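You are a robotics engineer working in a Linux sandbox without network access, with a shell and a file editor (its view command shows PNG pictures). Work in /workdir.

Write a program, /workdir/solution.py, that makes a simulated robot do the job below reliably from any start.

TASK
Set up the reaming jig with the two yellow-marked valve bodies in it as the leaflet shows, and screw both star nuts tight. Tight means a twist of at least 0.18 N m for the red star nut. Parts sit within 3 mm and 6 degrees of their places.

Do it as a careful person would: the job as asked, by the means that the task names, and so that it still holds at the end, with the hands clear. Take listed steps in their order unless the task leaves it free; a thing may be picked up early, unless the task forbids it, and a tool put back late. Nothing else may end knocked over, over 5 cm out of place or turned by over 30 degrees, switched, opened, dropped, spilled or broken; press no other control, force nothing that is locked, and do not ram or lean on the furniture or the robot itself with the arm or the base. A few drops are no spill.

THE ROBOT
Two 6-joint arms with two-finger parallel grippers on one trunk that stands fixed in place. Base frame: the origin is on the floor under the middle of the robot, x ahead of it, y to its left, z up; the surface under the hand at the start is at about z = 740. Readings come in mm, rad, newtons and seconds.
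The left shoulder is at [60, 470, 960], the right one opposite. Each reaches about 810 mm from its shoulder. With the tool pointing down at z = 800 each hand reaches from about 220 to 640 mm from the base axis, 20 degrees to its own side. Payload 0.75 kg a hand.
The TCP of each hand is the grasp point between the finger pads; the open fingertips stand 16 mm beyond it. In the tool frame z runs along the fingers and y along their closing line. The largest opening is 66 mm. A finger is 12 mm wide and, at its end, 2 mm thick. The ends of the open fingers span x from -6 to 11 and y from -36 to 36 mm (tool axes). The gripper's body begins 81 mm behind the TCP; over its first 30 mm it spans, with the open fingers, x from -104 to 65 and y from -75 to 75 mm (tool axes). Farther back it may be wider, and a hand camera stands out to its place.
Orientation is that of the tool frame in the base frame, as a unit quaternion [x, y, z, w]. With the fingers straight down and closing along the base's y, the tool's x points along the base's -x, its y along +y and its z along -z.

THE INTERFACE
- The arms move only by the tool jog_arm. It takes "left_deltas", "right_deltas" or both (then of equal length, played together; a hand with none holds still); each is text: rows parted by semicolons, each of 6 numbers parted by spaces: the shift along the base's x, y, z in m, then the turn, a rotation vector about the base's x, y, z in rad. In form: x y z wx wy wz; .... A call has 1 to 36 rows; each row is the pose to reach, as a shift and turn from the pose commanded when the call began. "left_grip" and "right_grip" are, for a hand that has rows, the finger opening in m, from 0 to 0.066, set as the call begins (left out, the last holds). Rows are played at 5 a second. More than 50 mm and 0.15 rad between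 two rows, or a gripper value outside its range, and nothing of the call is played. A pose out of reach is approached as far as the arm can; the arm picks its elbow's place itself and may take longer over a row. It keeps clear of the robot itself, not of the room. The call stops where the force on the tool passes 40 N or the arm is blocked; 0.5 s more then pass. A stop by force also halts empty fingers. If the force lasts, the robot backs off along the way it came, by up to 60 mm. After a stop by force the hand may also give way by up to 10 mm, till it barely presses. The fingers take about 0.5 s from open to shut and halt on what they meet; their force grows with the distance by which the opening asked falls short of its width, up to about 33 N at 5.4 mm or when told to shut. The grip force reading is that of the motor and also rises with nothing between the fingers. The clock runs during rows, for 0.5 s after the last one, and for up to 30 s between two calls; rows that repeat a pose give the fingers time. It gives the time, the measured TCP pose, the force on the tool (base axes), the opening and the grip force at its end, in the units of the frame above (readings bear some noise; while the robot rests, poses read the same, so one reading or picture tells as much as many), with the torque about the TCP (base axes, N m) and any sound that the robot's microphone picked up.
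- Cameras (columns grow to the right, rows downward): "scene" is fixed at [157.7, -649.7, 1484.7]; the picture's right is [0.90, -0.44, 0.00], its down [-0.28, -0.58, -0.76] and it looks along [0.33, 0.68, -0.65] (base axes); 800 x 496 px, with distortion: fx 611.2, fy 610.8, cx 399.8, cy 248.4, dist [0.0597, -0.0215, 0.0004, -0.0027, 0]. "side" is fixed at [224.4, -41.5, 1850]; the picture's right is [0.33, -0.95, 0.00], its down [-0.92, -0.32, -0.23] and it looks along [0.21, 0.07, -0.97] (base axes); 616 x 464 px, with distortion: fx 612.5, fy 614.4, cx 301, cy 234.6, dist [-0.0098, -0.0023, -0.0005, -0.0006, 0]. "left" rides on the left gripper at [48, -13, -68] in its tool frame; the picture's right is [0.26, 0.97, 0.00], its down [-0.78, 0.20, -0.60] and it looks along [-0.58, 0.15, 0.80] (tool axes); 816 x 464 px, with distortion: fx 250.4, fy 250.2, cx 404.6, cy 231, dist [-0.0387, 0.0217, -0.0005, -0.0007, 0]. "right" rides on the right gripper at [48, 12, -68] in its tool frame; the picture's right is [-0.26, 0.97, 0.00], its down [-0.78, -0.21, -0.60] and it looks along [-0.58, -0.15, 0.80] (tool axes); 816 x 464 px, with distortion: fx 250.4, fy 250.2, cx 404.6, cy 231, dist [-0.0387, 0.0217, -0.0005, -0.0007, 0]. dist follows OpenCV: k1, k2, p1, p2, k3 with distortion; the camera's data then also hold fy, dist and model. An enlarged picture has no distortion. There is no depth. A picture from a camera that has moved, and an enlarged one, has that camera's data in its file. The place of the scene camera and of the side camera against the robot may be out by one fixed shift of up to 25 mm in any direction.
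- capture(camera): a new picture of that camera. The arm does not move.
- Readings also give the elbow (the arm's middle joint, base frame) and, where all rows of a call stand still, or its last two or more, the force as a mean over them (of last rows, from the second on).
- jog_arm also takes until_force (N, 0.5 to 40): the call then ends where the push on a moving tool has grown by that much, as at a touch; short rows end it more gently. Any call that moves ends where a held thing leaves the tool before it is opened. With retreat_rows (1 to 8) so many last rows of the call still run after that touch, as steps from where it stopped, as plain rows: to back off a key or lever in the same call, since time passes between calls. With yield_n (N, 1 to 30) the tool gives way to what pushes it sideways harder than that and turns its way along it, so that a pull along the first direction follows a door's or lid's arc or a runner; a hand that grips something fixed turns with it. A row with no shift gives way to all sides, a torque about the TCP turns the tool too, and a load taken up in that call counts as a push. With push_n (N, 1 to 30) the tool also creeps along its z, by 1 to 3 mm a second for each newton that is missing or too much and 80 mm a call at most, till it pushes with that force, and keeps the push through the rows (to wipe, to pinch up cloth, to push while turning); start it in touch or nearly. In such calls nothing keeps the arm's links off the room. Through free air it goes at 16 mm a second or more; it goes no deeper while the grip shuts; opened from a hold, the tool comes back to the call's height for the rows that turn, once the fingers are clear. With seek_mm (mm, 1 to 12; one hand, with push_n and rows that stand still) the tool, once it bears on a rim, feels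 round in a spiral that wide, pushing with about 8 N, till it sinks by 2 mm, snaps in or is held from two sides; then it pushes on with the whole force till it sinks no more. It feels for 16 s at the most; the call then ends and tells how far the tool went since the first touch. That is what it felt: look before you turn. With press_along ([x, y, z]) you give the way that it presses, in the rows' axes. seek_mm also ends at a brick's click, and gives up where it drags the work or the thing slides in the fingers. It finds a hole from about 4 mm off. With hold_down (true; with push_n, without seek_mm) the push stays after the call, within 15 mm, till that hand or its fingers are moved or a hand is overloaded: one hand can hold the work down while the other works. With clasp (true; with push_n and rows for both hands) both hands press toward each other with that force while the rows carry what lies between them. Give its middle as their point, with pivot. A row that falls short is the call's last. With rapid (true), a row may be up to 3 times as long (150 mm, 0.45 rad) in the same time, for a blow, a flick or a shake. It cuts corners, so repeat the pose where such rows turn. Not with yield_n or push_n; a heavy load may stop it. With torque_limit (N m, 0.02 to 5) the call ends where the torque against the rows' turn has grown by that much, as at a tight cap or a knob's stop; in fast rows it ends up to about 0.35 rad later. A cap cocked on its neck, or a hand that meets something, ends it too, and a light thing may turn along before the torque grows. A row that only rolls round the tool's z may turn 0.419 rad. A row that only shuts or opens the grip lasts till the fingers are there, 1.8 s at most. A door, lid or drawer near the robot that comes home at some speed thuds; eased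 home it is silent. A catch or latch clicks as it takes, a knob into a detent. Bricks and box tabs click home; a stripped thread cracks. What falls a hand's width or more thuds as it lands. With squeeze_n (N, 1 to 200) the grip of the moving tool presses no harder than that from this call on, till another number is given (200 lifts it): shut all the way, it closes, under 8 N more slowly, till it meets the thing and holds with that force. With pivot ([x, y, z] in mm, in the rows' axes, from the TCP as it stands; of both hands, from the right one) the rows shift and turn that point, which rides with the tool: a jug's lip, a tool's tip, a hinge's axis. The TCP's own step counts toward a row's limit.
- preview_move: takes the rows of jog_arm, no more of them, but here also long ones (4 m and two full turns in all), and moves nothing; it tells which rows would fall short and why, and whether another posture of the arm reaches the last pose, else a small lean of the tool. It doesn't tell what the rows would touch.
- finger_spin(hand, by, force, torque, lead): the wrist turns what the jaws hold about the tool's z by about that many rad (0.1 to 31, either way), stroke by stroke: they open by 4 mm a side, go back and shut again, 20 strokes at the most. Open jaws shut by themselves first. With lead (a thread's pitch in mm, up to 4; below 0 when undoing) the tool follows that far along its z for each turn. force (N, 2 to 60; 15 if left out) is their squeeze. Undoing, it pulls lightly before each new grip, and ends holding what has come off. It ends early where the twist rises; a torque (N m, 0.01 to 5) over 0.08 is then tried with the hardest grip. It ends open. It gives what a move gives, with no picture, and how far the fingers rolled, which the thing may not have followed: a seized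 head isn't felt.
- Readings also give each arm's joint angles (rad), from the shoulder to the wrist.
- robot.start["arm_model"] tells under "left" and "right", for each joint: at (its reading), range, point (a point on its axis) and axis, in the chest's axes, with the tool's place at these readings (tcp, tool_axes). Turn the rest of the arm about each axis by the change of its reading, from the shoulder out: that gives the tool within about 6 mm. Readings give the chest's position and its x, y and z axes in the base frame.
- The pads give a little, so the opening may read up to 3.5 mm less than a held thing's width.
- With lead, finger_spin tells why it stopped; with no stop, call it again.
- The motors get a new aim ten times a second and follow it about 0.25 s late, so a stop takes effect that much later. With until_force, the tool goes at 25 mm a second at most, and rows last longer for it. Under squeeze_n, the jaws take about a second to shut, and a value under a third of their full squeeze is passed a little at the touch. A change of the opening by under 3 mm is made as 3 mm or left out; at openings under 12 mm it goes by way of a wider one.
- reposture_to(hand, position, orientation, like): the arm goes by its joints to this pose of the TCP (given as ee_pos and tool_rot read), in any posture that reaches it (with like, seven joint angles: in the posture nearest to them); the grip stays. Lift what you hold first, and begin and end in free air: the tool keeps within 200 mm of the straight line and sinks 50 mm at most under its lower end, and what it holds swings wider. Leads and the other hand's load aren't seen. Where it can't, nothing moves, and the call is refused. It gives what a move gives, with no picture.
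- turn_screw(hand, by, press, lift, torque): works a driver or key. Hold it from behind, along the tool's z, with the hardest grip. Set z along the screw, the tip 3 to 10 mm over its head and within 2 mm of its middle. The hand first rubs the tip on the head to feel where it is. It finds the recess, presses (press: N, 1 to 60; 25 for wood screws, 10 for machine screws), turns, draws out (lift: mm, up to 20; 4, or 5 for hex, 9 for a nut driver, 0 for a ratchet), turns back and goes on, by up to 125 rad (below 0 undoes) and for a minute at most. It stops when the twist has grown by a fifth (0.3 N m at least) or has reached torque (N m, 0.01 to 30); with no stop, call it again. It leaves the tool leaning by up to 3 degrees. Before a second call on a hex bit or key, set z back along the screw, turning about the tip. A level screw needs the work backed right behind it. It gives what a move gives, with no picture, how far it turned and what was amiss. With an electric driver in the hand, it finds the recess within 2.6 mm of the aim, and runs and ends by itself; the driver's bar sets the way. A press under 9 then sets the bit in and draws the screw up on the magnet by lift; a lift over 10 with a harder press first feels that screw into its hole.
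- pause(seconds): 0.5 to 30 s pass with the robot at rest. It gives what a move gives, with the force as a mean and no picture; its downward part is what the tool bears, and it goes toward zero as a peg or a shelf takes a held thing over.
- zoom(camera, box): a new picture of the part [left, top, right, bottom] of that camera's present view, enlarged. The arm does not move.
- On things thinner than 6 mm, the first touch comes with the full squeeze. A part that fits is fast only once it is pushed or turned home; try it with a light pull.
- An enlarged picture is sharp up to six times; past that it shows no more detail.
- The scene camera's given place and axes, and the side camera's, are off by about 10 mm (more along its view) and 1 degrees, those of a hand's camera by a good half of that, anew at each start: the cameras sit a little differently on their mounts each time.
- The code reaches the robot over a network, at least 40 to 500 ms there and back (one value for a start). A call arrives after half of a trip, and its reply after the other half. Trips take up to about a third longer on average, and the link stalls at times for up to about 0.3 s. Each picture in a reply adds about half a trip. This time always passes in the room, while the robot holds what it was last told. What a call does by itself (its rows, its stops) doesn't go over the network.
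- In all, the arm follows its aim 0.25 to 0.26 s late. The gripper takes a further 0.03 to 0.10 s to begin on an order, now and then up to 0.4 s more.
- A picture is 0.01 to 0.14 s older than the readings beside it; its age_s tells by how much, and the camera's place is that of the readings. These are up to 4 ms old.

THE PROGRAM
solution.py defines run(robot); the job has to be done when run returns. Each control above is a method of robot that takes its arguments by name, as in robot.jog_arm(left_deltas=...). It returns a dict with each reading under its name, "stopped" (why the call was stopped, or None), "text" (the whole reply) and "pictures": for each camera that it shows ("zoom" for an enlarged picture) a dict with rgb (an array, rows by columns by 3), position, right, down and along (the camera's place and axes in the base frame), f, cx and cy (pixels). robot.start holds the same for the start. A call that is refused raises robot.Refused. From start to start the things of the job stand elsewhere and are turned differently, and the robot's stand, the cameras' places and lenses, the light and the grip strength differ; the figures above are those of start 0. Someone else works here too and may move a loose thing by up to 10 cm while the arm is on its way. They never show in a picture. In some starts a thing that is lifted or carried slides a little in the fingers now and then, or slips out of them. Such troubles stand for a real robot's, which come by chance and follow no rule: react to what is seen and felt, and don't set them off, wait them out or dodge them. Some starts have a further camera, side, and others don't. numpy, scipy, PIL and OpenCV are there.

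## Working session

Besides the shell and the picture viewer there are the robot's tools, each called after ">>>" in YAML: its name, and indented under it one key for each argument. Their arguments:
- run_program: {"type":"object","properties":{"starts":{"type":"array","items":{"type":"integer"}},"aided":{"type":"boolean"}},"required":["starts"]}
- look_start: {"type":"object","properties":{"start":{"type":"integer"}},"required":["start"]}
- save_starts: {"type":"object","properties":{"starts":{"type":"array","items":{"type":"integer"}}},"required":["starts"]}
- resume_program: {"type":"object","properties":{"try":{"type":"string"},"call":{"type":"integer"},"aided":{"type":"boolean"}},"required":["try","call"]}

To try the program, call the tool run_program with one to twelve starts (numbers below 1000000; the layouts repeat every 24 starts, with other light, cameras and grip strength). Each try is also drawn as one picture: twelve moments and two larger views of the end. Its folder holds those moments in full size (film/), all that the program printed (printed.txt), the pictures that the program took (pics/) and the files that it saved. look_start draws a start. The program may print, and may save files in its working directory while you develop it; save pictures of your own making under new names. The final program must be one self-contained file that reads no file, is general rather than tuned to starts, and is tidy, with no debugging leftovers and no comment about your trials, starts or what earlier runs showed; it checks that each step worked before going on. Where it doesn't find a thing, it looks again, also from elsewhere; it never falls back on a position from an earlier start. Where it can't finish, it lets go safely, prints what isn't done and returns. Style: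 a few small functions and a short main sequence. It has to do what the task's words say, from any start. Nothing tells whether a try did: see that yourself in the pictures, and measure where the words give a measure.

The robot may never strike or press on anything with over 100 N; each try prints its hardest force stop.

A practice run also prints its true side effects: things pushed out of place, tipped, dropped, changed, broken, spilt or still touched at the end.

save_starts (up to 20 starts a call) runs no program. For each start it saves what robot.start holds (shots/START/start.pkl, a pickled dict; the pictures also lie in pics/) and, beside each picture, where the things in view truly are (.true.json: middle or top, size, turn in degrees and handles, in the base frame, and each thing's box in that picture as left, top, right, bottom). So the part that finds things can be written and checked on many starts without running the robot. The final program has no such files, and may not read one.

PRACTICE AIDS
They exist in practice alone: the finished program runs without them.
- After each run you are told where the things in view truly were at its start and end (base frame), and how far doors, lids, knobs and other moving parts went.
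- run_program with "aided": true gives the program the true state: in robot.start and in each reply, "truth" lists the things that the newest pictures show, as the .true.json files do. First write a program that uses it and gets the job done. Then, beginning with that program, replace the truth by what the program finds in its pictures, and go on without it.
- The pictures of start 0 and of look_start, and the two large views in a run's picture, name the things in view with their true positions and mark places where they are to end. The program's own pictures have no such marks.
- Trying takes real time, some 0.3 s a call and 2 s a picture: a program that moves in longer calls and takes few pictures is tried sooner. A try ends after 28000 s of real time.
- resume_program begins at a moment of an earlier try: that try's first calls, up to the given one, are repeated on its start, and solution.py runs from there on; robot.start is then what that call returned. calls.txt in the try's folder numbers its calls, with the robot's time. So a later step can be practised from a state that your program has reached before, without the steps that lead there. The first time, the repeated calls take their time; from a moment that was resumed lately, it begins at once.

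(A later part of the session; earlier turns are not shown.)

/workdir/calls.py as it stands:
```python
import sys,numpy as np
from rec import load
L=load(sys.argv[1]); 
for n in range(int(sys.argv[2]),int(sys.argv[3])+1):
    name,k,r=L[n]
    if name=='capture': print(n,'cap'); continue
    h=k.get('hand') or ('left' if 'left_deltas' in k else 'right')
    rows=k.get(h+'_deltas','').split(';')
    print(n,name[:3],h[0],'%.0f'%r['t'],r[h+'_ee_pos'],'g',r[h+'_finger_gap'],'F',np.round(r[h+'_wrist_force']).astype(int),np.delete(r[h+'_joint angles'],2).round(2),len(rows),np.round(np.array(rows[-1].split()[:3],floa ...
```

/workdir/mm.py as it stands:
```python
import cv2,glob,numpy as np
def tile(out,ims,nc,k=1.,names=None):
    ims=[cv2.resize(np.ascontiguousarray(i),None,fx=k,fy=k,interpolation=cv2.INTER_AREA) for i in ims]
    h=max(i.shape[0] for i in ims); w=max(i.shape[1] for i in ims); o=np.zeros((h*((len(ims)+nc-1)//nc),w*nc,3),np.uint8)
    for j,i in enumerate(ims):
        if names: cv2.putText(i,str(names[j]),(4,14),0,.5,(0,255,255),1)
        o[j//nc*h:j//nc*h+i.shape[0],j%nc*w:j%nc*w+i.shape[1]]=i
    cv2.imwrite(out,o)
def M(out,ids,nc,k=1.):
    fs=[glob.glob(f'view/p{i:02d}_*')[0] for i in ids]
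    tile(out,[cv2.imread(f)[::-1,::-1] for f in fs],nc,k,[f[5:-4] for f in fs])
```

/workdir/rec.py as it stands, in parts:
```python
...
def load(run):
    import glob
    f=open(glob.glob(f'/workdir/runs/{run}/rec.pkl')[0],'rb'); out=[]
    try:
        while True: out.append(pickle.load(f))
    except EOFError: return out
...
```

```bash
cd /workdir; cat src/g_bench.py
```

```text
from f_plan import *  #dev


# ---------------------------------------------------------------- the bench

SURVEY = [(290, 420, 1040, -15, -5), (470, 400, 1040, -15, 3), (540, 300, 1050, -15, 12), (500, 130, 1040, -15, 15),
          (470, 170, 1010, -75, 8), (380, 120, 1030, -20, 0), (290, 100, 1030, -15, -5)]
SURVEY_CHANGES = [(0, 0), (40, -25), (-30, 20)]
LOOSE = [FULL_RACK, VEE, VALVE, BRIDGE, BUSH, WASHER, NUT]


class Bench:
    """The two arms, and what they have seen of the table."""

    def __init__(self, robot):
        self.arms = tuple(Arm(robot, name) for name in SIDES)
        self.arms[0].partner, self.arms[1].partner = self.arms[::-1]
        self.jig, self.things, self.failures = None, [], []
        self.last, self.fallen, self.upset, self.swings = np.array([450., 0, TABLE]), None, set(), [0, .6, -.6]
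        self.cells = np.array([[(x, y, TABLE) for y in range(-850, 850, 10)] for x in range(200, 1000, 10)])
        self.bare, self.taken, self.pale = np.zeros((3, *self.cells.shape[:2]))

    def loose(self, kind=None):
        return [thing for thing in self.things if thing.seat is None and kind in (None, thing.kind)]

    def built(self, kind=None):
        return [thing for thing in self.things if thing.seat is not None and kind in (None, thing.kind)]

    def complete(self, kind):
        return len(self.loose(kind) + self.built(kind)) >= len(kind.seats)

    def holes(self, kind):
        """The seats and rack holes for a kind that are not known to be filled."""
        places = [self.jig.place @ seat for seat in kind.seats]
        places += [rack.place @ hole for rack in self.loose(RACK) for hole in RACK_HOLES if kind is PILLAR]
        return [place for place in places
                if all(norm(thing.place[:3, 3] - place[:3, 3]) > 15 for thing in self.things if thing.kind is kind)]

    def on_table(self, point):
        return (np.abs(apply(inv(self.jig.place), point))[:2] < (600, 380)).all()

    def floors(self):
        """The flat things that another may come to lie on, each with its half size and the height of its top."""
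        bridges = [(thing, (146, 20), thing.place[2, 3] + 12)
                   for thing in self.things if thing.kind is BRIDGE and thing.upright]
        return [(self.jig, (150, 50), TABLE + PLATE), *bridges]

    def floor(self, point):
        """The height of the bridge, the jig's plate or the table under a point."""
        return max((top for thing, size, top in self.floors()
                    if (np.abs(apply(inv(thing.place), point))[:2] < size).all() and point[2] > top - 3), default=TABLE)

    def grudge(self, arm, tools):
        """An extra cost for tool poses like those at which an arm has failed."""
        def like(T):
            return (norm(tools[..., :3, 3] - T[:3, 3], axis=-1) < 25) & ((tools * T)[..., :3, :3].sum((-1, -2)) > 2.9)
        return sum(3. * like(T) for failed, T in self.failures if failed is arm)

    def carried(self, view):
        return [Thing(view.arm.held.kind, view.arm.tool(view.q) @ view.arm.grasp)] if view.arm.held else []

    def others(self, view, *things):
        """What may hide these things in a picture."""
        return in_view(view, [t for t in (self.jig, *self.things, *self.carried(view)) if t not in things])

    def walls(self):
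        """Points round whatever large things stand behind the jig; the white leaflet leans back."""
        blocked = (self.taken > 0) & (self.bare == 0) & (self.cells[..., 0] > self.jig.place[0, 3] + 50)
        blocked = cv2.morphologyEx(blocked.astype(np.uint8), cv2.MORPH_OPEN, np.ones((5, 5), np.uint8))
        rim = blocked > cv2.erode(blocked, np.ones((5, 5), np.uint8))
        lean = .52 * (cv2.blur(self.pale * blocked, (7, 7)) > .4 * cv2.blur(self.taken * blocked, (7, 7)))[rim]
        return np.concatenate([self.cells[rim] + np.outer(lean, (height, 0, 0)) + (0, 0, height)
                               for height in range(0, 261, 10)])

    def points(self, *without):
        """Points on all that the hand must keep off."""
        things = [thing for thing in (self.jig, *self.things) if thing not in without]
        return np.concatenate([self.walls()] + [apply(thing.place, thing.kind.shape.skin()) for thing in things])

    def note(self, view):
        """Brings the loose things up to date with a picture."""
        masks, back = colours(view), inv(camera(view))
        known = [self.jig, *self.built(), *self.carried(view)]
        hidden = covered(view, in_view(view, known), 3)
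        for thing in self.loose():
            whole, seen = view.outline(thing.kind.shape, back @ thing.place), apply(back, thing.middle)
            shown = whole & ~hidden
            if shown.sum() > max(40, .6 * whole.sum()) and view.inside(view.pixels(seen), 8):
                if masks['mat'][shown].mean() > .85:
                    log('  gone', thing.kind.name, thing.place)  #dev
                    self.things.remove(thing)
                elif masks[thing.kind.colour][shown].mean() > .7 and thing.doubt < 1.3 * norm(seen):
                    known += [thing] * (thing.kind not in (RACK, PILLAR))
        for new in sightings(view, masks, [kind for kind in LOOSE if kind not in self.upset], known):
            if new.kind is not FULL_RACK:
                self.enter(new)
            elif self.enter(Thing(RACK, new.place, new.doubt)):
                for hole in RACK_HOLES:
                    place, share = refine(view, PILLAR, new.place @ hole, in_view(view, known), 1.5, 1.)
                    if share > .45:
                        self.enter(Thing(PILLAR, place, new.doubt))

    def chart(self, view):
        """Counts for each cell of the table how often it showed bare mat, something else, and something pale."""
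        masks, hidden = colours(view), covered(view, self.others(view), 4)
        seen = apply(inv(camera(view)), self.cells)
        uv = view.pixels(seen)
        ok = view.inside(uv) & (norm(seen, axis=2) < 2.2 * np.minimum(seen[..., 2], camera(view)[2, 3] - TABLE))
        u, v = (uv * ok[..., None]).round().astype(int).transpose(2, 0, 1)
        self.bare += ok & ~hidden[v, u] & (cv2.erode(masks['mat'].view(np.uint8), np.ones((3, 3), np.uint8)) > 0)[v, u]
        self.taken += ok & ~hidden[v, u] & ~masks['mat'][v, u]
        self.pale += ok & ~hidden[v, u] & masks['steel'][v, u]

    def enter(self, new):
        """Takes a sighting into the list of things, unless a better one or a much larger thing holds its place."""
        rivals = [thing for thing in self.loose()
                  if thing.kind is new.kind is RACK or thing.overlaps(new) and {thing.kind, new.kind} != {RACK, PILLAR}]
        beaten = any(thing.doubt * new.kind.radius < new.doubt * thing.kind.radius for thing in rivals)
        if beaten or not self.on_table(new.middle):
            return False
        same = next((thing for thing in rivals if thing.kind is new.kind), None)
        self.things = [thing for thing in self.things if thing is same or thing not in rivals]
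        if same:
            same.place, same.doubt = new.kind.turned(new.place, same.place), new.doubt
        else:
            log('  new', new.kind.name, new.place, new.doubt, [t.kind.name for t in rivals])  #dev
            self.things.append(new)
        return True

    def align(self, view, reach=8):
        """Calibrates an arm on the jig with the pillars and the bridge that are in it."""
        firm, shape = self.built(PILLAR) + self.built(BRIDGE), Shape().add(JIG.shape, np.eye(4))
        for thing in firm:
            shape.add(thing.kind.shape, thing.seat)
        return calibrate(view, self.jig.place, shape, self.others(view, self.jig, *firm), reach)

    def look(self, arm):
        """Takes a picture and learns from it. view.jig is the jig as the hand now reckons it, if it shows."""
        view = arm.look()
        view.jig = self.align(view)
        self.note(view)
        self.chart(view)
        return view

    def clear(self, arm, q, points, gap):
        """Whether the hand and its load can travel at these joint angles."""
        tool = raised(arm.tool(q), -15)
        near = points[norm(points[:, :2] - tool[:2, 3], axis=1) < 260]
        if arm.held:
            kind, place = arm.held.kind, tool @ arm.grasp
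            height = apply(place, kind.corners)[:, 2].min() - TABLE
            if height < 10 or kind.shape.distance(apply(inv(place), near), 10) < 8:
                return False
        return (arm.held or tool[2, 3] > TABLE + 65) and room(arm, tool, gap, near, 10) > 8 and arm.aloft(tool)

    def travel(self, arm, goal, opening=None):
        """Takes a hand to a tool pose; the other hand makes way first."""
        if norm(arm.partner.tool()[:3, 3] - arm.partner.parking[:3, 3]) > 60:
            self.travel_alone(arm.partner, arm.partner.parking)
        self.travel_alone(arm, goal, opening)

    def travel_alone(self, arm, goal, opening=None):
        """Takes a hand up, across no higher than the things below it require, and down."""
        points, gap = self.points(), max(arm.gap, opening or 0)

        def least_level(q):
            for level in np.arange(min(arm.tool(q)[2, 3], 1090), 1100, 15):
                if self.clear(arm, arm.lifted(q, level), points, gap):
                    return level
            raise Trouble('no free way')

        def column(q, level):
            foot = arm.tool(q)[2, 3]
            return [arm.lifted(q, z) for z in np.linspace(foot, level, math.ceil(abs(level - foot) / 30) + 1)]

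        way = [arm.q, *arm.pace(arm.q, arm.solve(goal), 20)]
        steps = np.arange(len(way))
        levels = ([least_level(q) for q in way] - 14 * (np.abs(steps - steps[:, None]) - 2).clip(0)).max(1)
        up, down = column(way[0], levels[0])[1:], column(way[-1], levels[-1])[-2::-1]
        if up and (opening is not None or arm.adrift):
            arm.follow(up, 30)
            up = []
        if arm.adrift:
            with suppress(Trouble):
                arm.repose(arm.q - arm.give(arm.q)[0])
        arm.follow(up + [arm.lifted(q, level) for q, level in zip(way, levels)][1:], opening=opening, touching=True)
        arm.follow(down or way[-1:], 25, hold=2)

    def calibrate(self, arm):
        """Looks the table over from high up until the jig shows, and calibrates the arm on it."""
        views = []
        for shift, swing in SURVEY_CHANGES:
            for x, y, z, yaw, lean in SURVEY:
                tool = tool_pose((x + shift, y * arm.side, z), (yaw + swing) * DEG * arm.side, lean * DEG)
                arm.follow([np.clip(arm.solve(tool), LOWEST - .15, HIGHEST)], hold=2)
                views.append(arm.look())
            arm.follow([arm.solve(arm.parking)])
            arm.mount = find_mount(views)
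            found = find_jig(views)
            if found:
                break
        else:
            raise Trouble('the jig was not found')
        best, T = found
        if self.jig is None:
            seen = camera(best) @ T
            self.jig = Thing(JIG, flat(*seen[:2, 3], TABLE + PLATE, math.atan2(seen[1, 0], seen[0, 0])))
            log('jig', self.jig.place)  #dev
        calibrate(best, self.jig.place, JIG.shape, in_view(best, []), 4, T)
        for view in sorted(views, key=lambda view: norm(view.q - best.q))[1:]:
            self.align(view, 16)
        log(arm.name, np.degrees(arm.errors[:6]), arm.errors[6:12])  #dev
        return views

    def survey(self):
        for arm in self.arms:
            arm.repose(arm.solve(raised(arm.parking, 30)))
        views = [view for arm in self.arms for view in self.calibrate(arm)]
        for step, view in product((self.note, self.chart), views):
            step(view)
        for kind in STEPS:
            self.search(kind)

    def look_at(self, spot, swing, slant, distance):
        """Looks at a spot with the nearer hand, slanting from above and turned from its outward direction."""
        arm, points = self.arms[int(spot[1] < 0)], self.points()
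        outward = math.atan2(spot[1] - 470 * arm.side, spot[0] - 60) + swing
        eye = apply(flat(*spot, outward), distance * np.array([-math.sin(slant), 0, math.cos(slant)]))
        tool = tool_pose(eye, outward, slant - 18 * DEG) @ pose(-arm.mount[:3, 3])
        for rise in range(0, 200, 15):
            q = np.clip(arm.solve(raised(tool, rise), .8), LOWEST, HIGHEST)
            if self.clear(arm, q, points, 66.):
                self.travel(arm, arm.tool(q), 66.)
                return self.look(arm)
        raise Trouble('no place to look from')

    def strangers(self, view, kind):
        """The patches of a kind's colour and size, on the mat or the jig, that no known thing accounts for."""
        masks, back, under = colours(view), inv(camera(view)), [thing for thing, _, _ in self.floors()]
        hidden = covered(view, [*self.others(view, *under), (studs_shape(), back @ self.jig.place)], 3)
        mask = masks[kind.colour]
        jig, bridge = view.outline(JIG.shape, back @ self.jig.place, 2), covered(view, in_view(view, under[1:]), 2)
        if kind.colour == 'brass':
            mask = mask | masks['metal'] & ~jig
        if kind.colour == 'steel':
            mask = grown(shrunk(mask & (shrunk(bridge, 4) | ~bridge & ~jig), 1), 1)
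            mask = shrunk(grown(mask | marks(view, back @ self.jig.place) & ~grown(hidden | bridge, 2), 5), 5)
        for blob in blobs(mask, hidden, 5):
            spots = [spot_of(view, blob, top + 10) for _, _, top in self.floors()]
            spot = next((spot for spot in spots[::-1] if self.floor(spot) > spot[2] - 15),
                        spot_of(view, blob, TABLE + 10))
            around = grown(blob, 7) & ~grown(blob, 3) & ~hidden
            scale = apply(back, spot)[2] / view.focal[0]
            size = np.count_nonzero(blob) * (scale / kind.radius) ** 2
            sized = .2 < size < 8 and shrunk(blob, int(3.5 / max(scale, .1))).any()
            apart = np.count_nonzero((masks['mat'] | jig | bridge) & around) > .65 * np.count_nonzero(around) + 10
            if sized and apart and self.on_table(spot) and masks[kind.colour][blob].mean() > .04:
                yield spot, Sight(view, blob, hidden | bridge & (spot is not spots[-1]), self.others(view))

    def check_stands(self, view, kind):
        """Takes in steel things that no colour sets off: one in a hole, or a pillar of which only the collar shows."""
        others, stands = self.others(view), self.holes(kind)
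        if kind is PILLAR:
            collars = [blob for blob in blobs(colours(view)['steel'], covered(view, others, 3))
                       if np.count_nonzero(blob) < 1500]
            stands += [flat(*spot_of(view, collar, TABLE + 19)[:2], TABLE) @ kind.rests[0] for collar in collars]
        for stand in stands:
            seen = apply(inv(camera(view)) @ stand, kind.middle)
            if norm(seen) < 330 and view.inside(view.pixels(seen), 30) and not self.complete(kind):
                place, share = refine(view, kind, stand, others, 1.5, 1.)
                log('NOTE stand', stand, share, norm(seen)) if share > .5 else 0  #dev
                if share > .6:
                    self.enter(Thing(kind, place, norm(seen)))

    def examine(self, kind, spot, glimpse, side):
        """Looks at a patch from three sides, and takes in the thing that lies there in whatever way."""
        sights = []
        for swing in sorted((0, .9, -.9), key=lambda swing: abs(swing - side)):
            with suppress(Trouble):
                view = self.look_at(spot, swing, 42 * DEG, max(220, 2 * kind.radius))
                dev.snap(view, self, 'examine')  #dev
                near = [sight for place, sight in self.strangers(view, kind) if norm(place - spot) < 25 + kind.radius]
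                sights += sorted(near, key=lambda sight: -np.count_nonzero(sight.blob))[:1]
            if not sights:
                return
        sights += [] if sights[1:] else [glimpse]
        score, place = pose_from(kind, sights, {self.floor(spot), self.floor(crossing(sights))})
        log('NOTE examined', len(sights), score, place, None if place is None else place[2, :3], dev.truth(kind, place))  #dev
        if score > (.57 if kind is PILLAR else .6):
            self.things.append(Thing(kind, place))
            dev.snap(sights[-1].view, self, 'found')  #dev

    def lose(self, thing):
        """Forgets where a thing is. From now on, those of its kind are not taken to stand upright."""
        self.things = [other for other in self.things if other is not thing]
        self.last, self.fallen = thing.middle, thing.kind
        self.upset.add(thing.kind)

    def search(self, kind):
        """Looks for the missing things of a kind, first where one was last and then all over the table."""
        jig, near, examined = self.jig.place[:3, 3], np.r_[self.last[:2], TABLE], []
        spots = [(near, 0, 280), (near, .8, 330), (near, -.8, 330)]
        side = math.copysign(1, near[1])
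        spots += [(jig + (20, 120 * end, 0), -.8 * end, 260) for end in (side, -side) if self.fallen]
        spots += [(jig + (x, y * side, -PLATE), self.swings[0], 350)
                  for y in (110, 330, -110, -330) for x in (-130, 110)]
        for spot, swing, distance in spots:
            if self.complete(kind):
                break
            with suppress(Trouble):
                view = self.look_at(np.maximum(spot, (330, -700, 0)), swing, 22 * DEG, distance)
                dev.snap(view, self, 'search')  #dev
                if kind.colour == 'steel':
                    self.check_stands(view, kind)
                for place, sight in sorted(self.strangers(view, kind),
                                           key=lambda stranger: norm(stranger[0] - near))[:2]:
                    if not self.complete(kind) and all(norm(place - other) > 20 for other in examined):
                        examined.append(place)
                        self.examine(kind, place, sight, swing)
        else:
            self.swings = np.roll(self.swings, 1)
            self.upset -= {kind} if self.fallen is None else set()
        self.fallen = None
```

```bash
cd /workdir; python calls.py 041_start173 976 1006 | cut -c1-330; cat dev_solution.py; cat rp.py; cat t45.py
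```

```text
976 jog r 2047 [524.5, -158.2, 866.6] g 31.6 F [8 5 0] [ 0.59  0.88  0.81 -0.    1.48  1.07] 5 [-0.3 -1.  -0.1] 
977 jog r 2048 [524.3, -158.5, 866.5] g 31.6 F [3 2 0] [ 0.59  0.88  0.82 -0.    1.48  1.32] 5 [-0.6 -0.9 -0.1] 
978 jog r 2050 [523.9, -159.0, 866.6] g 31.6 F [11  8  0] [ 0.59  0.87  0.83 -0.    1.47  1.59] 5 [-0.8 -0.7 -0.1] 
979 jog r 2052 [523.4, -159.0, 866.5] g 31.6 F [ 3  3 -1] [ 0.59  0.87  0.84 -0.    1.46  1.84] 5 [-0.9 -0.5 -0.1] 
980 jog r 2053 [522.6, -159.0, 866.2] g 31.6 F [11  8 -1] [ 0.59  0.86  0.86 -0.    1.45  2.1 ] 5 [-1.  -0.2 -0.1] 
981 jog r 2055 [522.6, -158.9, 866.3] g 45.6 F [0 0 1] [ 0.59  0.86  0.85 -0.    1.45  2.1 ] 4 [0. 0. 0.] 
982 jog r 2057 [523.7, -161.1, 932.4] g 45.6 F [ 1  1 -2] [ 0.59  0.81  0.73 -0.    1.61  2.09] 6 [-1.5 -1.  70. ] 
983 rep r 2058 [524.1, -161.4, 933.5] g 45.6 F [-1 -1 -1] [ 0.59  0.81  0.73 -0.    1.61  2.09] 1 [] 
984 jog r 2064 [519.8, -156.8, 911.6] g 45.6 F [-7 -6 -2] [ 0.6   0.85  0.73 -0.01  1.61 -0.98] 29 [ -3.8   7.2 -27.8] 
985 jog r 2066 [522.7, -153.8, 898.4] g 45.6 F [-5 -4  0] [ 0.6   0.88  0.72 -0.01  1.58 -0.99] 3 [  3.8   3.5 -14. ] 
986 cap
987 jog r 2068 [523.3, -154.0, 868.6] g 45.6 F [1 2 2] [ 0.6   0.89  0.8  -0.01  1.49 -0.98] 5 [  0.   -4.4 -33.5] 
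988 jog r 2070 [523.1, -153.9, 868.4] g 31.6 F [-6 -3  3] [ 0.6   0.89  0.8  -0.01  1.49 -0.98] 4 [0. 0. 0.] 
989 jog r 2071 [524.0, -154.0, 868.5] g 31.6 F [-8 -6  4] [ 0.6   0.89  0.79 -0.01  1.5  -0.77] 5 [2.1 0.7 2. ] 
990 jog r 2073 [524.1, -154.3, 868.5] g 45.8 F [-2 -1  0] [ 0.6   0.89  0.79 -0.01  1.5  -0.78] 4 [0. 0. 0.] 
991 jog r 2075 [517.3, -159.1, 913.7] g 45.8 F [ 3  2 -2] [ 0.6   0.8   0.81 -0.01  1.55 -0.78] 6 [-6.9 -4.7 63. ] 
992 rep r 2076 [517.6, -159.5, 914.0] g 45.8 F [6 4 1] [ 0.6   0.8   0.81 -0.01  1.55 -0.78] 1 [] 
993 jog r 2077 [518.6, -155.1, 912.0] g 45.8 F [-7 -4 -1] [ 0.6   0.85  0.73 -0.01  1.61 -0.98] 3 [ 1.3  5.  -8.4] 
994 jog r 2078 [523.1, -153.5, 897.1] g 45.8 F [-7 -5 -1] [ 0.6   0.88  0.72 -0.    1.58 -0.98] 3 [  6.5   0.2 -14.7] 
995 cap
996 jog r 2080 [523.2, -153.7, 868.4] g 45.8 F [1 1 2] [ 0.6   0.88  0.81 -0.01  1.48 -0.98] 5 [ -1.8  -1.2 -33. ] 
997 jog r 2082 [523.0, -153.7, 868.2] g 32.2 F [-5 -4  5] [ 0.6   0.88  0.81 -0.01  1.48 -0.99] 4 [0. 0. 0.] 
998 jog r 2083 [524.0, -152.9, 868.0] g 31.6 F [-8 -6  1] [ 0.6   0.89  0.79 -0.    1.49 -0.78] 5 [2.1 0.1 1.4] 
999 jog r 2085 [524.1, -153.2, 868.0] g 45.6 F [-1  0 -1] [ 0.6   0.89  0.79 -0.01  1.49 -0.78] 4 [0. 0. 0.] 
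1000 rep l 2086 [281.4, 465.5, 1016.2] g 45.6 F [ 0  0 -1] [ 0.03 -0.42  2.13 -0.01  1.47  0.04] 1 [] 
1001 jog l 2087 [281.2, 465.4, 1018.5] g 45.6 F [ 1 -1 -1] [ 0.03 -0.43  2.13 -0.01  1.47  0.04] 2 [ 0.6 -0.8  3. ] 
1002 jog l 2088 [282.1, 465.4, 1019.2] g 45.6 F [ 0  0 -1] [ 0.03 -0.43  2.13 -0.01  1.47  0.04] 3 [ 1.9 -0.1  0. ] 
1003 jog r 2090 [517.3, -159.8, 913.7] g 45.6 F [ 2  2 -2] [ 0.6   0.8   0.81 -0.01  1.55 -0.78] 6 [-7.2 -5.  63.9] 
1004 rep r 2091 [517.7, -160.1, 914.0] g 45.6 F [5 3 1] [ 0.6   0.8   0.81 -0.01  1.55 -0.78] 1 [] 
1005 jog r 2097 [313.0, -493.7, 1020.0] g 45.6 F [3 0 1] [-0.09 -0.31  2.03 -0.01  1.46 -0.14] 29 [-207.7 -336.8   95.4] 
1006 jog r 2098 [312.0, -494.6, 1018.2] g 45.6 F [3 1 2] [-0.09 -0.31  2.04 -0.01  1.46 -0.14] 3 [ 1.4 -0.1 -2.3] 
import sys; sys.path[:0]=['/workdir','/workdir/src']
from devrun import *
def run(robot):
    robot,bench=begin(robot)
    try:
        if bench is None: bench=Bench(robot)
        else: bench.survey=lambda:None
        try: job(bench); log('NOTE DONE')
        except Trouble as e: log('NOTE FAILED',e)
        withdraw(bench); log('NOTE end')
    except End: log('NOTE LIMIT')
    except Exception: log(traceback.format_exc()[-700:])
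# replay helpers
from devrun import *
from rec import Replay,End,unpack,load
import h_work,d_see,g_bench,glob
np.set_printoptions(precision=2,suppress=True,linewidth=170)
_c={}
def at(run,n):
    r=_c.get(run) or Replay(run); _c[run]=r; r.n=n; dev.robot=r; dev.save=lambda b:None; dev.snap=lambda *a:None
    b=loadb('runs/%s/b%04d.pkl'%(run,n),r); b.survey=lambda:None
    return b
def draw(view,shape,T,h=60,others=(),size=320):
    c=view.pixels(apply(T,np.concatenate(shape.corners).mean(0))); k=size/2/h
    M=np.array([[-k,0,size/2+k*c[0]],[0,-k,size/2+k*c[1]]]); im=cv2.warpAffine(view.rgb[:,:,::-1].copy(),M,(size,size),flags=cv2.INTER_CUBIC)
    for u in view.pixels(apply(T,view.visible(shape,T,others)[0])): cv2.circle(im,tuple((M@[*u,1]*16).astype(int)),14,(255,0,255),-1,cv2.LINE_AA,4)
    return im
# offline continuation of planning from a saved bench: t45.py run:bcall ...
from rp import *
import time
dev.quiet=True
def one(a):
    run,n=a.split(':'); b=at(run,int(n)); out=[]; t0=time.time()
    for arm in b.arms: arm.held=None
    def do(bench,m):
        thing=m.source.thing; tl=lambda T:int(np.degrees(tilt(T,DOWN))+.5)
        out.append('%s(%d,%d)%s%s c%.1f t%d/%d'%(thing.kind.name.split()[-1][:4],*thing.place[:2,3],'>(%d,%d,z%.1f)'%(*m.target.place[:2,3],m.target.place[2,2]) if m.target.seat is None else '',m.arm.name[0],m.cost,tl(m.take),tl(m.put)))
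        thing.place=m.target.place; thing.seat=m.target.seat
    h_work.carry=do; b.search=lambda *a:None; h_work.review=lambda *a:None
    try: assemble(b)
    except Trouble as e: out.append('FAIL %s'%e)
    print(a,'%.0fs'%(time.time()-t0),'; '.join(out),flush=True)
if __name__=='__main__':
    from multiprocessing import Pool
    with Pool(2,maxtasksperchild=1) as p: p.map(one,sys.argv[1:],1)
```

```bash
cd /workdir; cat calls.py; cat rec.py; grep -c "" runs/041_start173/calls.txt; sed -n '978,984p' runs/041_start173/calls.txt | cut -c1-900; grep -l "fell short" runs/0[34]*/log.txt
```

```text
import sys,numpy as np
from rec import load
L=load(sys.argv[1]); 
for n in range(int(sys.argv[2]),int(sys.argv[3])+1):
    name,k,r=L[n]
    if name=='capture': print(n,'cap'); continue
    h=k.get('hand') or ('left' if 'left_deltas' in k else 'right')
    rows=k.get(h+'_deltas','').split(';')
    print(n,name[:3],h[0],'%.0f'%r['t'],r[h+'_ee_pos'],'g',r[h+'_finger_gap'],'F',np.round(r[h+'_wrist_force']).astype(int),np.delete(r[h+'_joint angles'],2).round(2),len(rows),np.round(np.array(rows[-1].split()[:3],float)*1000,1),(r['stopped'] or '')[:70])
import pickle,cv2,time,numpy as np
def pack(r):
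    r=dict(r)
    if 'pictures' in r: r['pictures']={k:{**p,'rgb':cv2.imencode('.png',p['rgb'],[cv2.IMWRITE_PNG_COMPRESSION,1])[1]} for k,p in r['pictures'].items()}
    return r
def unpack(r):
    r=dict(r)
    if 'pictures' in r: r['pictures']={k:{**p,'rgb':cv2.imdecode(p['rgb'],1)} for k,p in r['pictures'].items()}
    return r
class Recorder:
    def __init__(s,robot):
        s.robot=robot; s.start=robot.start; s.Refused=robot.Refused; s.f=open('rec.pkl','wb'); s.n=0; s.limit=1500; s.t=0; s.truth=None
        pickle.dump(('start',{},pack(robot.start)),s.f)
    def __getattr__(s,name):
        def call(**k):
            if s.n>s.limit: raise End()
            r=getattr(s.robot,name)(**k); s.n+=1; s.t=r.get('t',s.t); s.truth=r.get('truth',s.truth); pickle.dump((name,k,pack(r)),s.f); s.f.flush(); return r
        return call
def load(run):
    import glob
    f=open(glob.glob(f'/workdir/runs/{run}/rec.pkl')[0],'rb'); out=[]
    try:
        while True: out.append(pickle.load(f))
    except EOFError: return out
class End(BaseException): pass
class Replay:
    class Refused(Exception): pass
    def __init__(s,run): s.log=load(run); s.start=unpack(s.log[0][2]); s.n=0; s.t=0; s.truth=None
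    def __getattr__(s,name):
        def call(**k):
            if s.n+1>=len(s.log): raise End()
            if s.log[s.n+1][0]!=name:
                if name!='capture': return unpack(next(l[2] for l in s.log[s.n::-1] if 't' in l[2]))
                while s.log[s.n+1][0]!=name: s.n+=1
            s.n+=1; r=unpack(s.log[s.n][2]); s.t=r.get('t',s.t); s.truth=r.get('truth',s.truth); return r
        return call
1006
978 2049.9 s jog_arm
979 2051.5 s jog_arm
980 2053.1 s jog_arm
981 2054.7 s jog_arm
982 2057.3 s jog_arm
983 2058.1 s reposture_to
984 2064.5 s jog_arm
runs/031_start2/log.txt
runs/036_start125/log.txt
runs/037_start146/log.txt
runs/041_start173/log.txt
runs/041_start223/log.txt
runs/041_start247/log.txt
```

```bash
cd /workdir; python - <<'E'
from rec import load
import glob,re
for run,ns in (('041_start173',(980,981,990)),('041_start223',(905,)),('041_start247',(940,))):
    L=load(run)
    for n in ns:
        print(run,n,L[n][1]); print(L[n][2]['text'][:900]); print()
E
grep -B3 -A3 "fell short" runs/031_start2/log.txt runs/036_start125/log.txt runs/037_start146/log.txt | cut -c1-200
```

```text
041_start173 980 {'right_deltas': '0.000022 0.000014 0.000034 0.000062 -0.000093 -0.000003; -0.000611 -0.000286 -0.000012 -0.000374 0.001513 -0.087269; -0.000656 -0.000161 -0.000072 0.001284 0.000250 -0.174529; -0.000992 -0.000195 -0.000132 0.001941 0.000376 -0.261796; -0.000992 -0.000195 -0.000132 0.001941 0.000376 -0.261796'}
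t: 2053.1
left_ee_pos: [281.5, 465.5, 1016.2]
left_tool_rot: [-0.003, 1.0, 0.005, -0.018]
left_wrist_force: [0.0, 0.1, 1.1]
left_wrist_torque: [0.0, -0.01, 0.01]
left_finger_gap: 45.6
left_grasp_force: 0.0
left_joint angles: [0.03, -0.421, 0.0, 2.133, -0.009, 1.466, 0.035]
left_elbow: [-8.0, 471.9, 1257.9]
right_ee_pos: [522.6, -159.0, 866.2]
right_tool_rot: [0.685, 0.728, -0.015, -0.002]
right_wrist_force: [10.8, 8.1, -0.7]
right_wrist_torque: [-0.1, 0.41, 0.38]
right_finger_gap: 31.6
right_grasp_force: 30.9
right_joint angles: [0.593, 0.864, 0.0, 0.855, -0.002, 1.454, 2.103]
right_elbow: [281.0, -321.2, 1110.2]
right joints allow a turn about the tool's z of: [0.873, -5.061]
chest position: [0.2, 0.1, 960.0]
chest axes: [[1.0, 0.0, -0.0001], [0.0, 1.0, -0.0001], [0.0001, 0.0001, 1.0]]

041_start173 981 {'right_deltas': '0.000000 0.000000 0.000000 0.000000 0.000000 0.000000; 0.000000 0.000000 0.000000 0.000000 0.000000 0.000000; 0.000000 0.000000 0.000000 0.000000 0.000000 0.000000; 0.000000 0.000000 0.000000 0.000000 0.000000 0.000000', 'right_grip': 0.046}
t: 2054.7
left_ee_pos: [281.5, 465.5, 1016.2]
left_tool_rot: [-0.003, 1.0, 0.005, -0.018]
left_wrist_force: [-0.6, 0.2, 0.9]
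left_mean force: [-0.2, -0.26, 0.02]
left_wrist_torque: [-0.03, -0.02, -0.03]
left_finger_gap: 45.6
left_grasp_force: 0.0
left_joint angles: [0.03, -0.421, 0.0, 2.133, -0.009, 1.466, 0.035]
left_elbow: [-8.0, 471.9, 1257.9]
right_ee_pos: [522.6, -158.9, 866.3]
right_tool_rot: [0.684, 0.729, -0.015, -0.001]
right_wrist_force: [0.0, 0.5, 0.6]
right_mean force: [-0.01, 0.32, 0.02]
right_wrist_torque: [-0.01, 0.06, 0.0]
right_finger_gap: 45.6
right_grasp_force: 0.1
right_joint angles: [0.593, 0.864, 0.0, 0.853, -0.003, 1.454, 2.101]
right_elbow: [281.0, -321.2, 1110.2]
right hand out of reach, approached as far as the arm can: row 1 (row 1: the arm can't take that pose from this posture; short by 0.0 mm and 0.052 rad)
right joints allow a turn about the tool's z of: [0

041_start173 990 {'right_deltas': '0.000000 0.000000 0.000000 -0.000000 -0.000000 -0.000000; 0.000000 0.000000 0.000000 -0.000000 -0.000000 -0.000000; 0.000000 0.000000 0.000000 -0.000000 -0.000000 -0.000000; 0.000000 0.000000 0.000000 -0.000000 -0.000000 -0.000000', 'right_grip': 0.046}
t: 2072.7
left_ee_pos: [281.5, 465.5, 1016.2]
left_tool_rot: [-0.003, 1.0, 0.005, -0.018]
left_wrist_force: [0.4, 0.5, -0.7]
left_mean force: [0.01, -0.01, -0.22]
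left_wrist_torque: [0.02, -0.01, 0.05]
left_finger_gap: 45.6
left_grasp_force: 0.0
left_joint angles: [0.03, -0.421, 0.0, 2.133, -0.009, 1.466, 0.035]
left_elbow: [-8.0, 471.9, 1257.9]
right_ee_pos: [524.1, -154.3, 868.5]
right_tool_rot: [-0.634, 0.773, -0.002, -0.02]
right_wrist_force: [-1.6, -1.4, 0.1]
right_mean force: [-1.77, -1.1, 0.29]
right_wrist_torque: [0.01, 0.02, 0.02]
right_finger_gap: 45.8
right_grasp_force: 0.1
right_joint angles: [0.6, 0.892, 0.0, 0.792, -0.009, 1.496, -0.775]
right_elbow: [284.0, -316.9, 1102.0]
right hand out of reach, approached as far as the arm can: row 1 (row 1: the arm can't take that pose from this posture; short by 0.0 mm and 0.052 rad)
right joints allow a turn about the tool's z of: [3

041_start223 905 {'right_deltas': '0.000000 0.000000 0.000000 -0.000000 -0.000000 0.000000; 0.000000 0.000000 0.000000 -0.000000 -0.000000 0.000000; 0.000000 0.000000 0.000000 -0.000000 -0.000000 0.000000; 0.000000 0.000000 0.000000 -0.000000 -0.000000 0.000000', 'right_grip': 0.046}
t: 1896.5
left_ee_pos: [308.9, 491.1, 1021.8]
left_tool_rot: [0.001, 1.0, -0.011, 0.009]
left_wrist_force: [0.2, -0.1, -0.5]
left_mean force: [0.21, -0.03, -0.37]
left_wrist_torque: [0.0, -0.01, 0.02]
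left_finger_gap: 19.1
left_grasp_force: 0.0
left_joint angles: [-0.105, -0.361, 0.0, 2.066, 0.024, 1.422, -0.112]
left_elbow: [10.0, 465.0, 1262.0]
right_ee_pos: [522.7, -248.3, 866.1]
right_tool_rot: [-0.528, 0.849, 0.0, -0.008]
right_wrist_force: [1.0, 1.4, 0.6]
right_mean force: [1.65, 0.76, 0.77]
right_wrist_torque: [0.0, 0.11, -0.01]
right_finger_gap: 45.6
right_grasp_force: 0.0
right_joint angles: [0.449, 0.661, 0.0, 1.229, -0.003, 1.267, -0.665]
right_elbow: [268.1, -369.9, 1159.9]
right hand out of reach, approached as far as the arm can: row 1 (row 1: the arm can't take that pose from this posture; short by 0.0 mm and 0.052 rad)
right joints allow a turn about the tool's z of: [3.6

041_start247 940 {'right_deltas': '0.000000 0.000000 0.000000 0.000000 0.000000 -0.000000; 0.000000 0.000000 0.000000 0.000000 0.000000 -0.000000; 0.000000 0.000000 0.000000 0.000000 0.000000 -0.000000; 0.000000 0.000000 0.000000 0.000000 0.000000 -0.000000', 'right_grip': 0.046}
t: 1870.6
left_ee_pos: [309.8, 494.9, 1019.9]
left_tool_rot: [-0.004, 1.0, -0.012, 0.006]
left_wrist_force: [1.0, 0.2, 0.5]
left_mean force: [0.04, 0.19, 0.0]
left_wrist_torque: [-0.01, 0.03, 0.01]
left_finger_gap: 19.0
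left_grasp_force: 0.0
left_joint angles: [-0.119, -0.353, 0.0, 2.066, 0.026, 1.421, -0.115]
left_elbow: [12.8, 464.0, 1262.1]
right_ee_pos: [522.0, -49.5, 868.0]
right_tool_rot: [0.049, 0.98, -0.027, 0.193]
right_wrist_force: [-4.4, -3.0, -0.7]
right_mean force: [-3.15, -4.22, -0.87]
right_wrist_torque: [0.11, -0.05, 0.06]
right_finger_gap: 46.1
right_grasp_force: 0.0
right_joint angles: [0.843, 0.988, 0.0, 0.66, -0.347, 1.304, 1.004]
right_elbow: [248.1, -257.9, 1075.1]
right hand out of reach, approached as far as the arm can: row 1 (row 1: the arm is stretched; short by 0.0 mm and 0.052 rad)
right joints allow a turn about the tool's z of: [1.92, -4.014]
chest position

runs/031_start2/log.txt-  76   163   locate <349.3 217.6 739.0 y52.3 t0.1> <336.8 202.0 739.3 y51.7 t0.2> 0.96
runs/031_start2/log.txt-  76   163 TROUBLE the vee block lies otherwise
runs/031_start2/log.txt-  76   163 MOVE vee block <372.8 399.2 738.2 y11.7 t0.2> [-77.0 10.0] <532.0 139.1 753.0 y-0.4 t0.0> left 14 5.96 <361.4 396.8 762.1 y11.7 t45.1> <520.4 139.2 776.9 y-0.4 t45.0
runs/031_start2/log.txt:  79   172 TROUBLE the arm fell short
runs/031_start2/log.txt-  79   172 MOVE vee block <372.8 399.2 738.2 y11.7 t0.2> [-77.0 10.0] <532.0 139.1 753.0 y-0.4 t0.0> left 14 5.96 <361.4 396.8 762.1 y11.7 t45.1> <520.4 139.2 776.9 y-0.4 t45.0
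runs/031_start2/log.txt-  79   172 TROUBLE the robot refused: it found no way there; nothing moved
runs/031_start2/log.txt-  79   172 MOVE vee block <372.8 399.2 738.2 y11.7 t0.2> [-77.0 10.0] <532.0 139.1 753.0 y-0.4 t0.0> left 14 5.96 <361.4 396.8 762.1 y11.7 t45.1> <520.4 139.2 776.9 y-0.4 t45.0
--
runs/036_start125/log.txt- 784  1620    settle [-0.2 0.2 1.7]
runs/036_start125/log.txt- 785  1622    settle [-0.3 1.6 -1.3]
runs/036_start125/log.txt- 799  1644   stroke 8.32 <-0.4 0.0 -6.6 y-12.2 t0.2> 0.39 31.90
runs/036_start125/log.txt: 800  1645 TROUBLE the arm fell short
runs/036_start125/log.txt- 800  1645 NOTE screw right 0.00 220.00 8.32
runs/036_start125/log.txt- 805  1657    cal 0.92 [0.5 -0.2 -0.3] [0.1 0.1 -0.2] 4.42
runs/036_start125/log.txt- 807  1660    settle [-1.3 -0.8 0.0]
--
runs/037_start146/log.txt- 904  1720    cal 0.94 [-0.8 0.4 -0.6] [-0.0 0.2 0.1] 2.45
runs/037_start146/log.txt- 904  1720   fits 0.90 0.90 0.39
runs/037_start146/log.txt- 904  1720   locate <360.8 109.4 740.4 y7.5 t0.3> <360.9 109.0 739.8 y7.5 t0.5> 0.90
runs/037_start146/log.txt: 905  1722 TROUBLE the arm fell short
runs/037_start146/log.txt- 905  1722 MOVE guide bush <360.9 109.0 739.8 y7.5 t0.5> [50.0 10.0] <532.4 8.4 825.0 y-91.0 t0.0> left 30 1.80 <352.1 105.6 767.4 y22.8 t30.1> <523.7 12.1 852.7 y-23.5 t30.0
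runs/037_start146/log.txt- 910  1729    cal 0.90 [-0.7 0.6 -0.4] [0.0 0.2 0.0] 3.07
runs/037_start146/log.txt- 910  1729   fits 0.95 0.95 0.41
```

```bash
cd /workdir; grep -nE "bush" runs/041_start224/log.txt | grep -v MOVE | head -30 | cut -c1-200; sed -n 219,236p runs/041_start224/log.txt | cut -c1-220; ls runs/041_start224 | head -80 | tr '\n' ' '; cat crop.py; cat tl.py
```

```text
31:  32    61   new guide bush <622.0 -298.5 739.6 y0.0 t0.1> 1458.33 []
34:  32    61   new guide bush <471.6 -299.9 739.3 y0.0 t0.0> 1479.70 []
43:  43   115   gone guide bush <615.3 -286.6 739.0 y0.0 t0.0>
172: 359   679   new guide bush <742.1 7.2 739.8 y-0.0 t0.1> 569.17 []
185: 410   749   new guide bush <616.3 -290.1 739.7 y0.0 t0.1> 885.93 []
231: 508   967 TROUBLE no hand can take the guide bush
232: 508   967 TROUBLE no hand can take the guide bush
233: 508   967 TROUBLE no hand can take the guide bush
234: 508   967 TROUBLE no hand can take the guide bush
235: 508   967 NOTE step back guide bush no hand can take the guide bush
314: 702  1356 TROUBLE no hand can take the guide bush
315: 702  1356 TROUBLE no hand can take the guide bush
316: 702  1356 TROUBLE no hand can take the guide bush
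317: 702  1356 TROUBLE no hand can take the guide bush
318: 702  1356 NOTE step back guide bush no hand can take the guide bush
319: 702  1356 TROUBLE no hand can take the guide bush
320: 702  1356 TROUBLE no hand can take the guide bush
321: 702  1356 TROUBLE no hand can take the guide bush
322: 702  1356 TROUBLE no hand can take the guide bush
323: 702  1356 NOTE step back guide bush no hand can take the guide bush
400: 885  1719 TROUBLE no hand can take the guide bush
401: 885  1719 TROUBLE no hand can take the guide bush
402: 885  1719 TROUBLE no hand can take the guide bush
403: 885  1719 TROUBLE no hand can take the guide bush
404: 885  1719 NOTE step back guide bush no hand can take the guide bush
405: 885  1719 TROUBLE no hand can take the guide bush
406: 885  1719 TROUBLE no hand can take the guide bush
407: 885  1719 TROUBLE no hand can take the guide bush
408: 885  1719 TROUBLE no hand can take the guide bush
409: 885  1719 NOTE FAILED no hand can take the guide bush
 485   916 MOVE guide bush <471.0 -284.2 739.3 y0.0 t0.0> [50.0 10.0] <574.1 28.9 825.0 y-90.0 t0.0> right 30 3.78 <460.3 -279.8 764.7 y-22.5 t45.0> <564.1 23.1 850.4 y30.0 t45.0>
 490   937    cal 0.67 [1.2 3.0 -1.5] [0.1 -0.3 -0.3] 4.94
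 490   937   fits 0.80 0.78 0.30
 490   937   locate <471.0 -284.2 739.3 y0.0 t0.0> <471.4 -283.7 739.1 y0.0 t0.0> 0.80
 493   942    settle [1.0 0.7 -0.3]
 494   944    settle [-0.8 -1.2 -0.6]
 495   945   gripped 28.30 30 [-1.0 -1.3 -0.4]
 499   954    cal 0.94 [1.3 0.0 -0.1] [0.6 -0.2 -0.0] 11.01
 499   954   in hand 0.94 [0.2 0.0 0.0] [0.6 0.8 0.6] 28.30
 505   963   lower [0.6 1.2 -24.4] [1.9 -0.6 -15.0] [-0.7 0.3 -13.0] [0.2 -0.5 -9.9] [0.8 1.1 -4.7] [0.5 0.5 -1.4] [-0.4 -0.0 0.4]
 508   967    cal 0.95 [0.8 0.1 0.1] [0.2 -0.2 0.1] 3.62
 508   967   seat 0.95 [-0.0 -0.3 -0.0] 2.46
 508   967 TROUBLE no hand can take the guide bush
 508   967 TROUBLE no hand can take the guide bush
 508   967 TROUBLE no hand can take the guide bush
 508   967 TROUBLE no hand can take the guide bush
 508   967 NOTE step back guide bush no hand can take the guide bush
 508   967 MOVE guide bush <574.1 28.9 825.0 y52.2 t0.0> relay <390.0 0.0 740.0 y0.0 t0.0> left 30 4.27 <569.4 37.1 852.7 y-60.3 t30.0> <393.6 8.7 767.7 y-112.5 t30.0>
b0032.pkl b0061.pkl b0083.pkl b0123.pkl b0147.pkl b0172.pkl b0211.pkl b0239.pkl b0289.pkl b0410.pkl b0458.pkl b0485.pkl b0508.pkl b0597.pkl b0621.pkl b0646.pkl b0675.pkl b0702.pkl b0787.pkl b0813.pkl b0837.pkl b0863.pkl b0885.pkl calls.txt film film.png log.txt pics printed.txt rec.pkl s0035_locate.jpg s0043_above.jpg s0050_above.jpg s0061_seat.jpg s0065_locate.jpg s0073_above.jpg s0083_seat.jpg s0087_locate.jpg s0095_above.jpg s0105_above.jpg s0114_above.jpg s0123_seat.jpg s0127_locate.jpg s0135_above.jpg s0147_seat.jpg s0152_locate.jpg s0161_above.jpg s0172_seat.jpg s0176_locate.jpg s0186_above.jpg s0195_locate.jpg s0202_above.jpg s0211_seat.jpg s0215_locate.jpg s0226_above.jpg s0239_seat.jpg s0243_locate.jpg s0250_above.jpg s0268_seat.jpg s0273_locate.jpg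 s0282_above.jpg s0293_locate.jpg s0300_above.jpg s0314_above.jpg s0324_above.jpg s0338_above.jpg s0359_above.jpg s0370_above.jpg s0386_above.jpg s0399_above.jpg s0410_seat.jpg s0417_locate.jpg s0426_above.jpg s0440_locate.jpg s0449_above.jpg s0458_seat.jpg s0462_locate.jpg s0472_above.jpg s0485_seat.jpg s0490_locate.jpg # crop.py run id:x,y ... raw crops (picture rotated as in snaps) beside the snap
import sys,glob,cv2,numpy as np
from rec import load,unpack
from mm import tile
ims=[];names=[];cache={}
for a in sys.argv[3:]:
    run,n,*xy=a.split(':'); n=int(n)
    if run not in cache: cache[run]=load(run)
    raw=list(unpack(cache[run][n][2])['pictures'].values())[0]['rgb'][::-1,::-1,::-1]
    snap=cv2.imread(sorted(glob.glob('runs/%s/s%04d_*'%(run,n)))[-1])
    h=int(sys.argv[1]); x,y=map(int,xy[0].split(',')) if xy else (410,290)
    x,y=min(max(x,h),816-h),min(max(y,h),464-h)
    for im in (raw,snap): ims.append(cv2.resize(np.ascontiguousarray(im[y-h:y+h,x-h:x+h]),(320,320),interpolation=cv2.INTER_CUBIC)); names.append(str(n))
tile('/workdir/view/a.png',ims,int(sys.argv[2]),1.,names)
import sys,glob,cv2
from mm import tile
# tl.py run nc scale crop(0/1) ids...
run,nc,k,crop=sys.argv[1],int(sys.argv[2]),float(sys.argv[3]),int(sys.argv[4])
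fs=[f for i in sys.argv[5:] for f in sorted(glob.glob('/workdir/runs/%s/s%04d_*.jpg'%(run,int(i))))]
ims=[cv2.imread(f) for f in fs]
if crop: ims=[i[150:464,200:620] for i in ims]
tile('/workdir/view/a.png',ims,nc,k,[f.split('/')[-1][1:-4] for f in fs])
```

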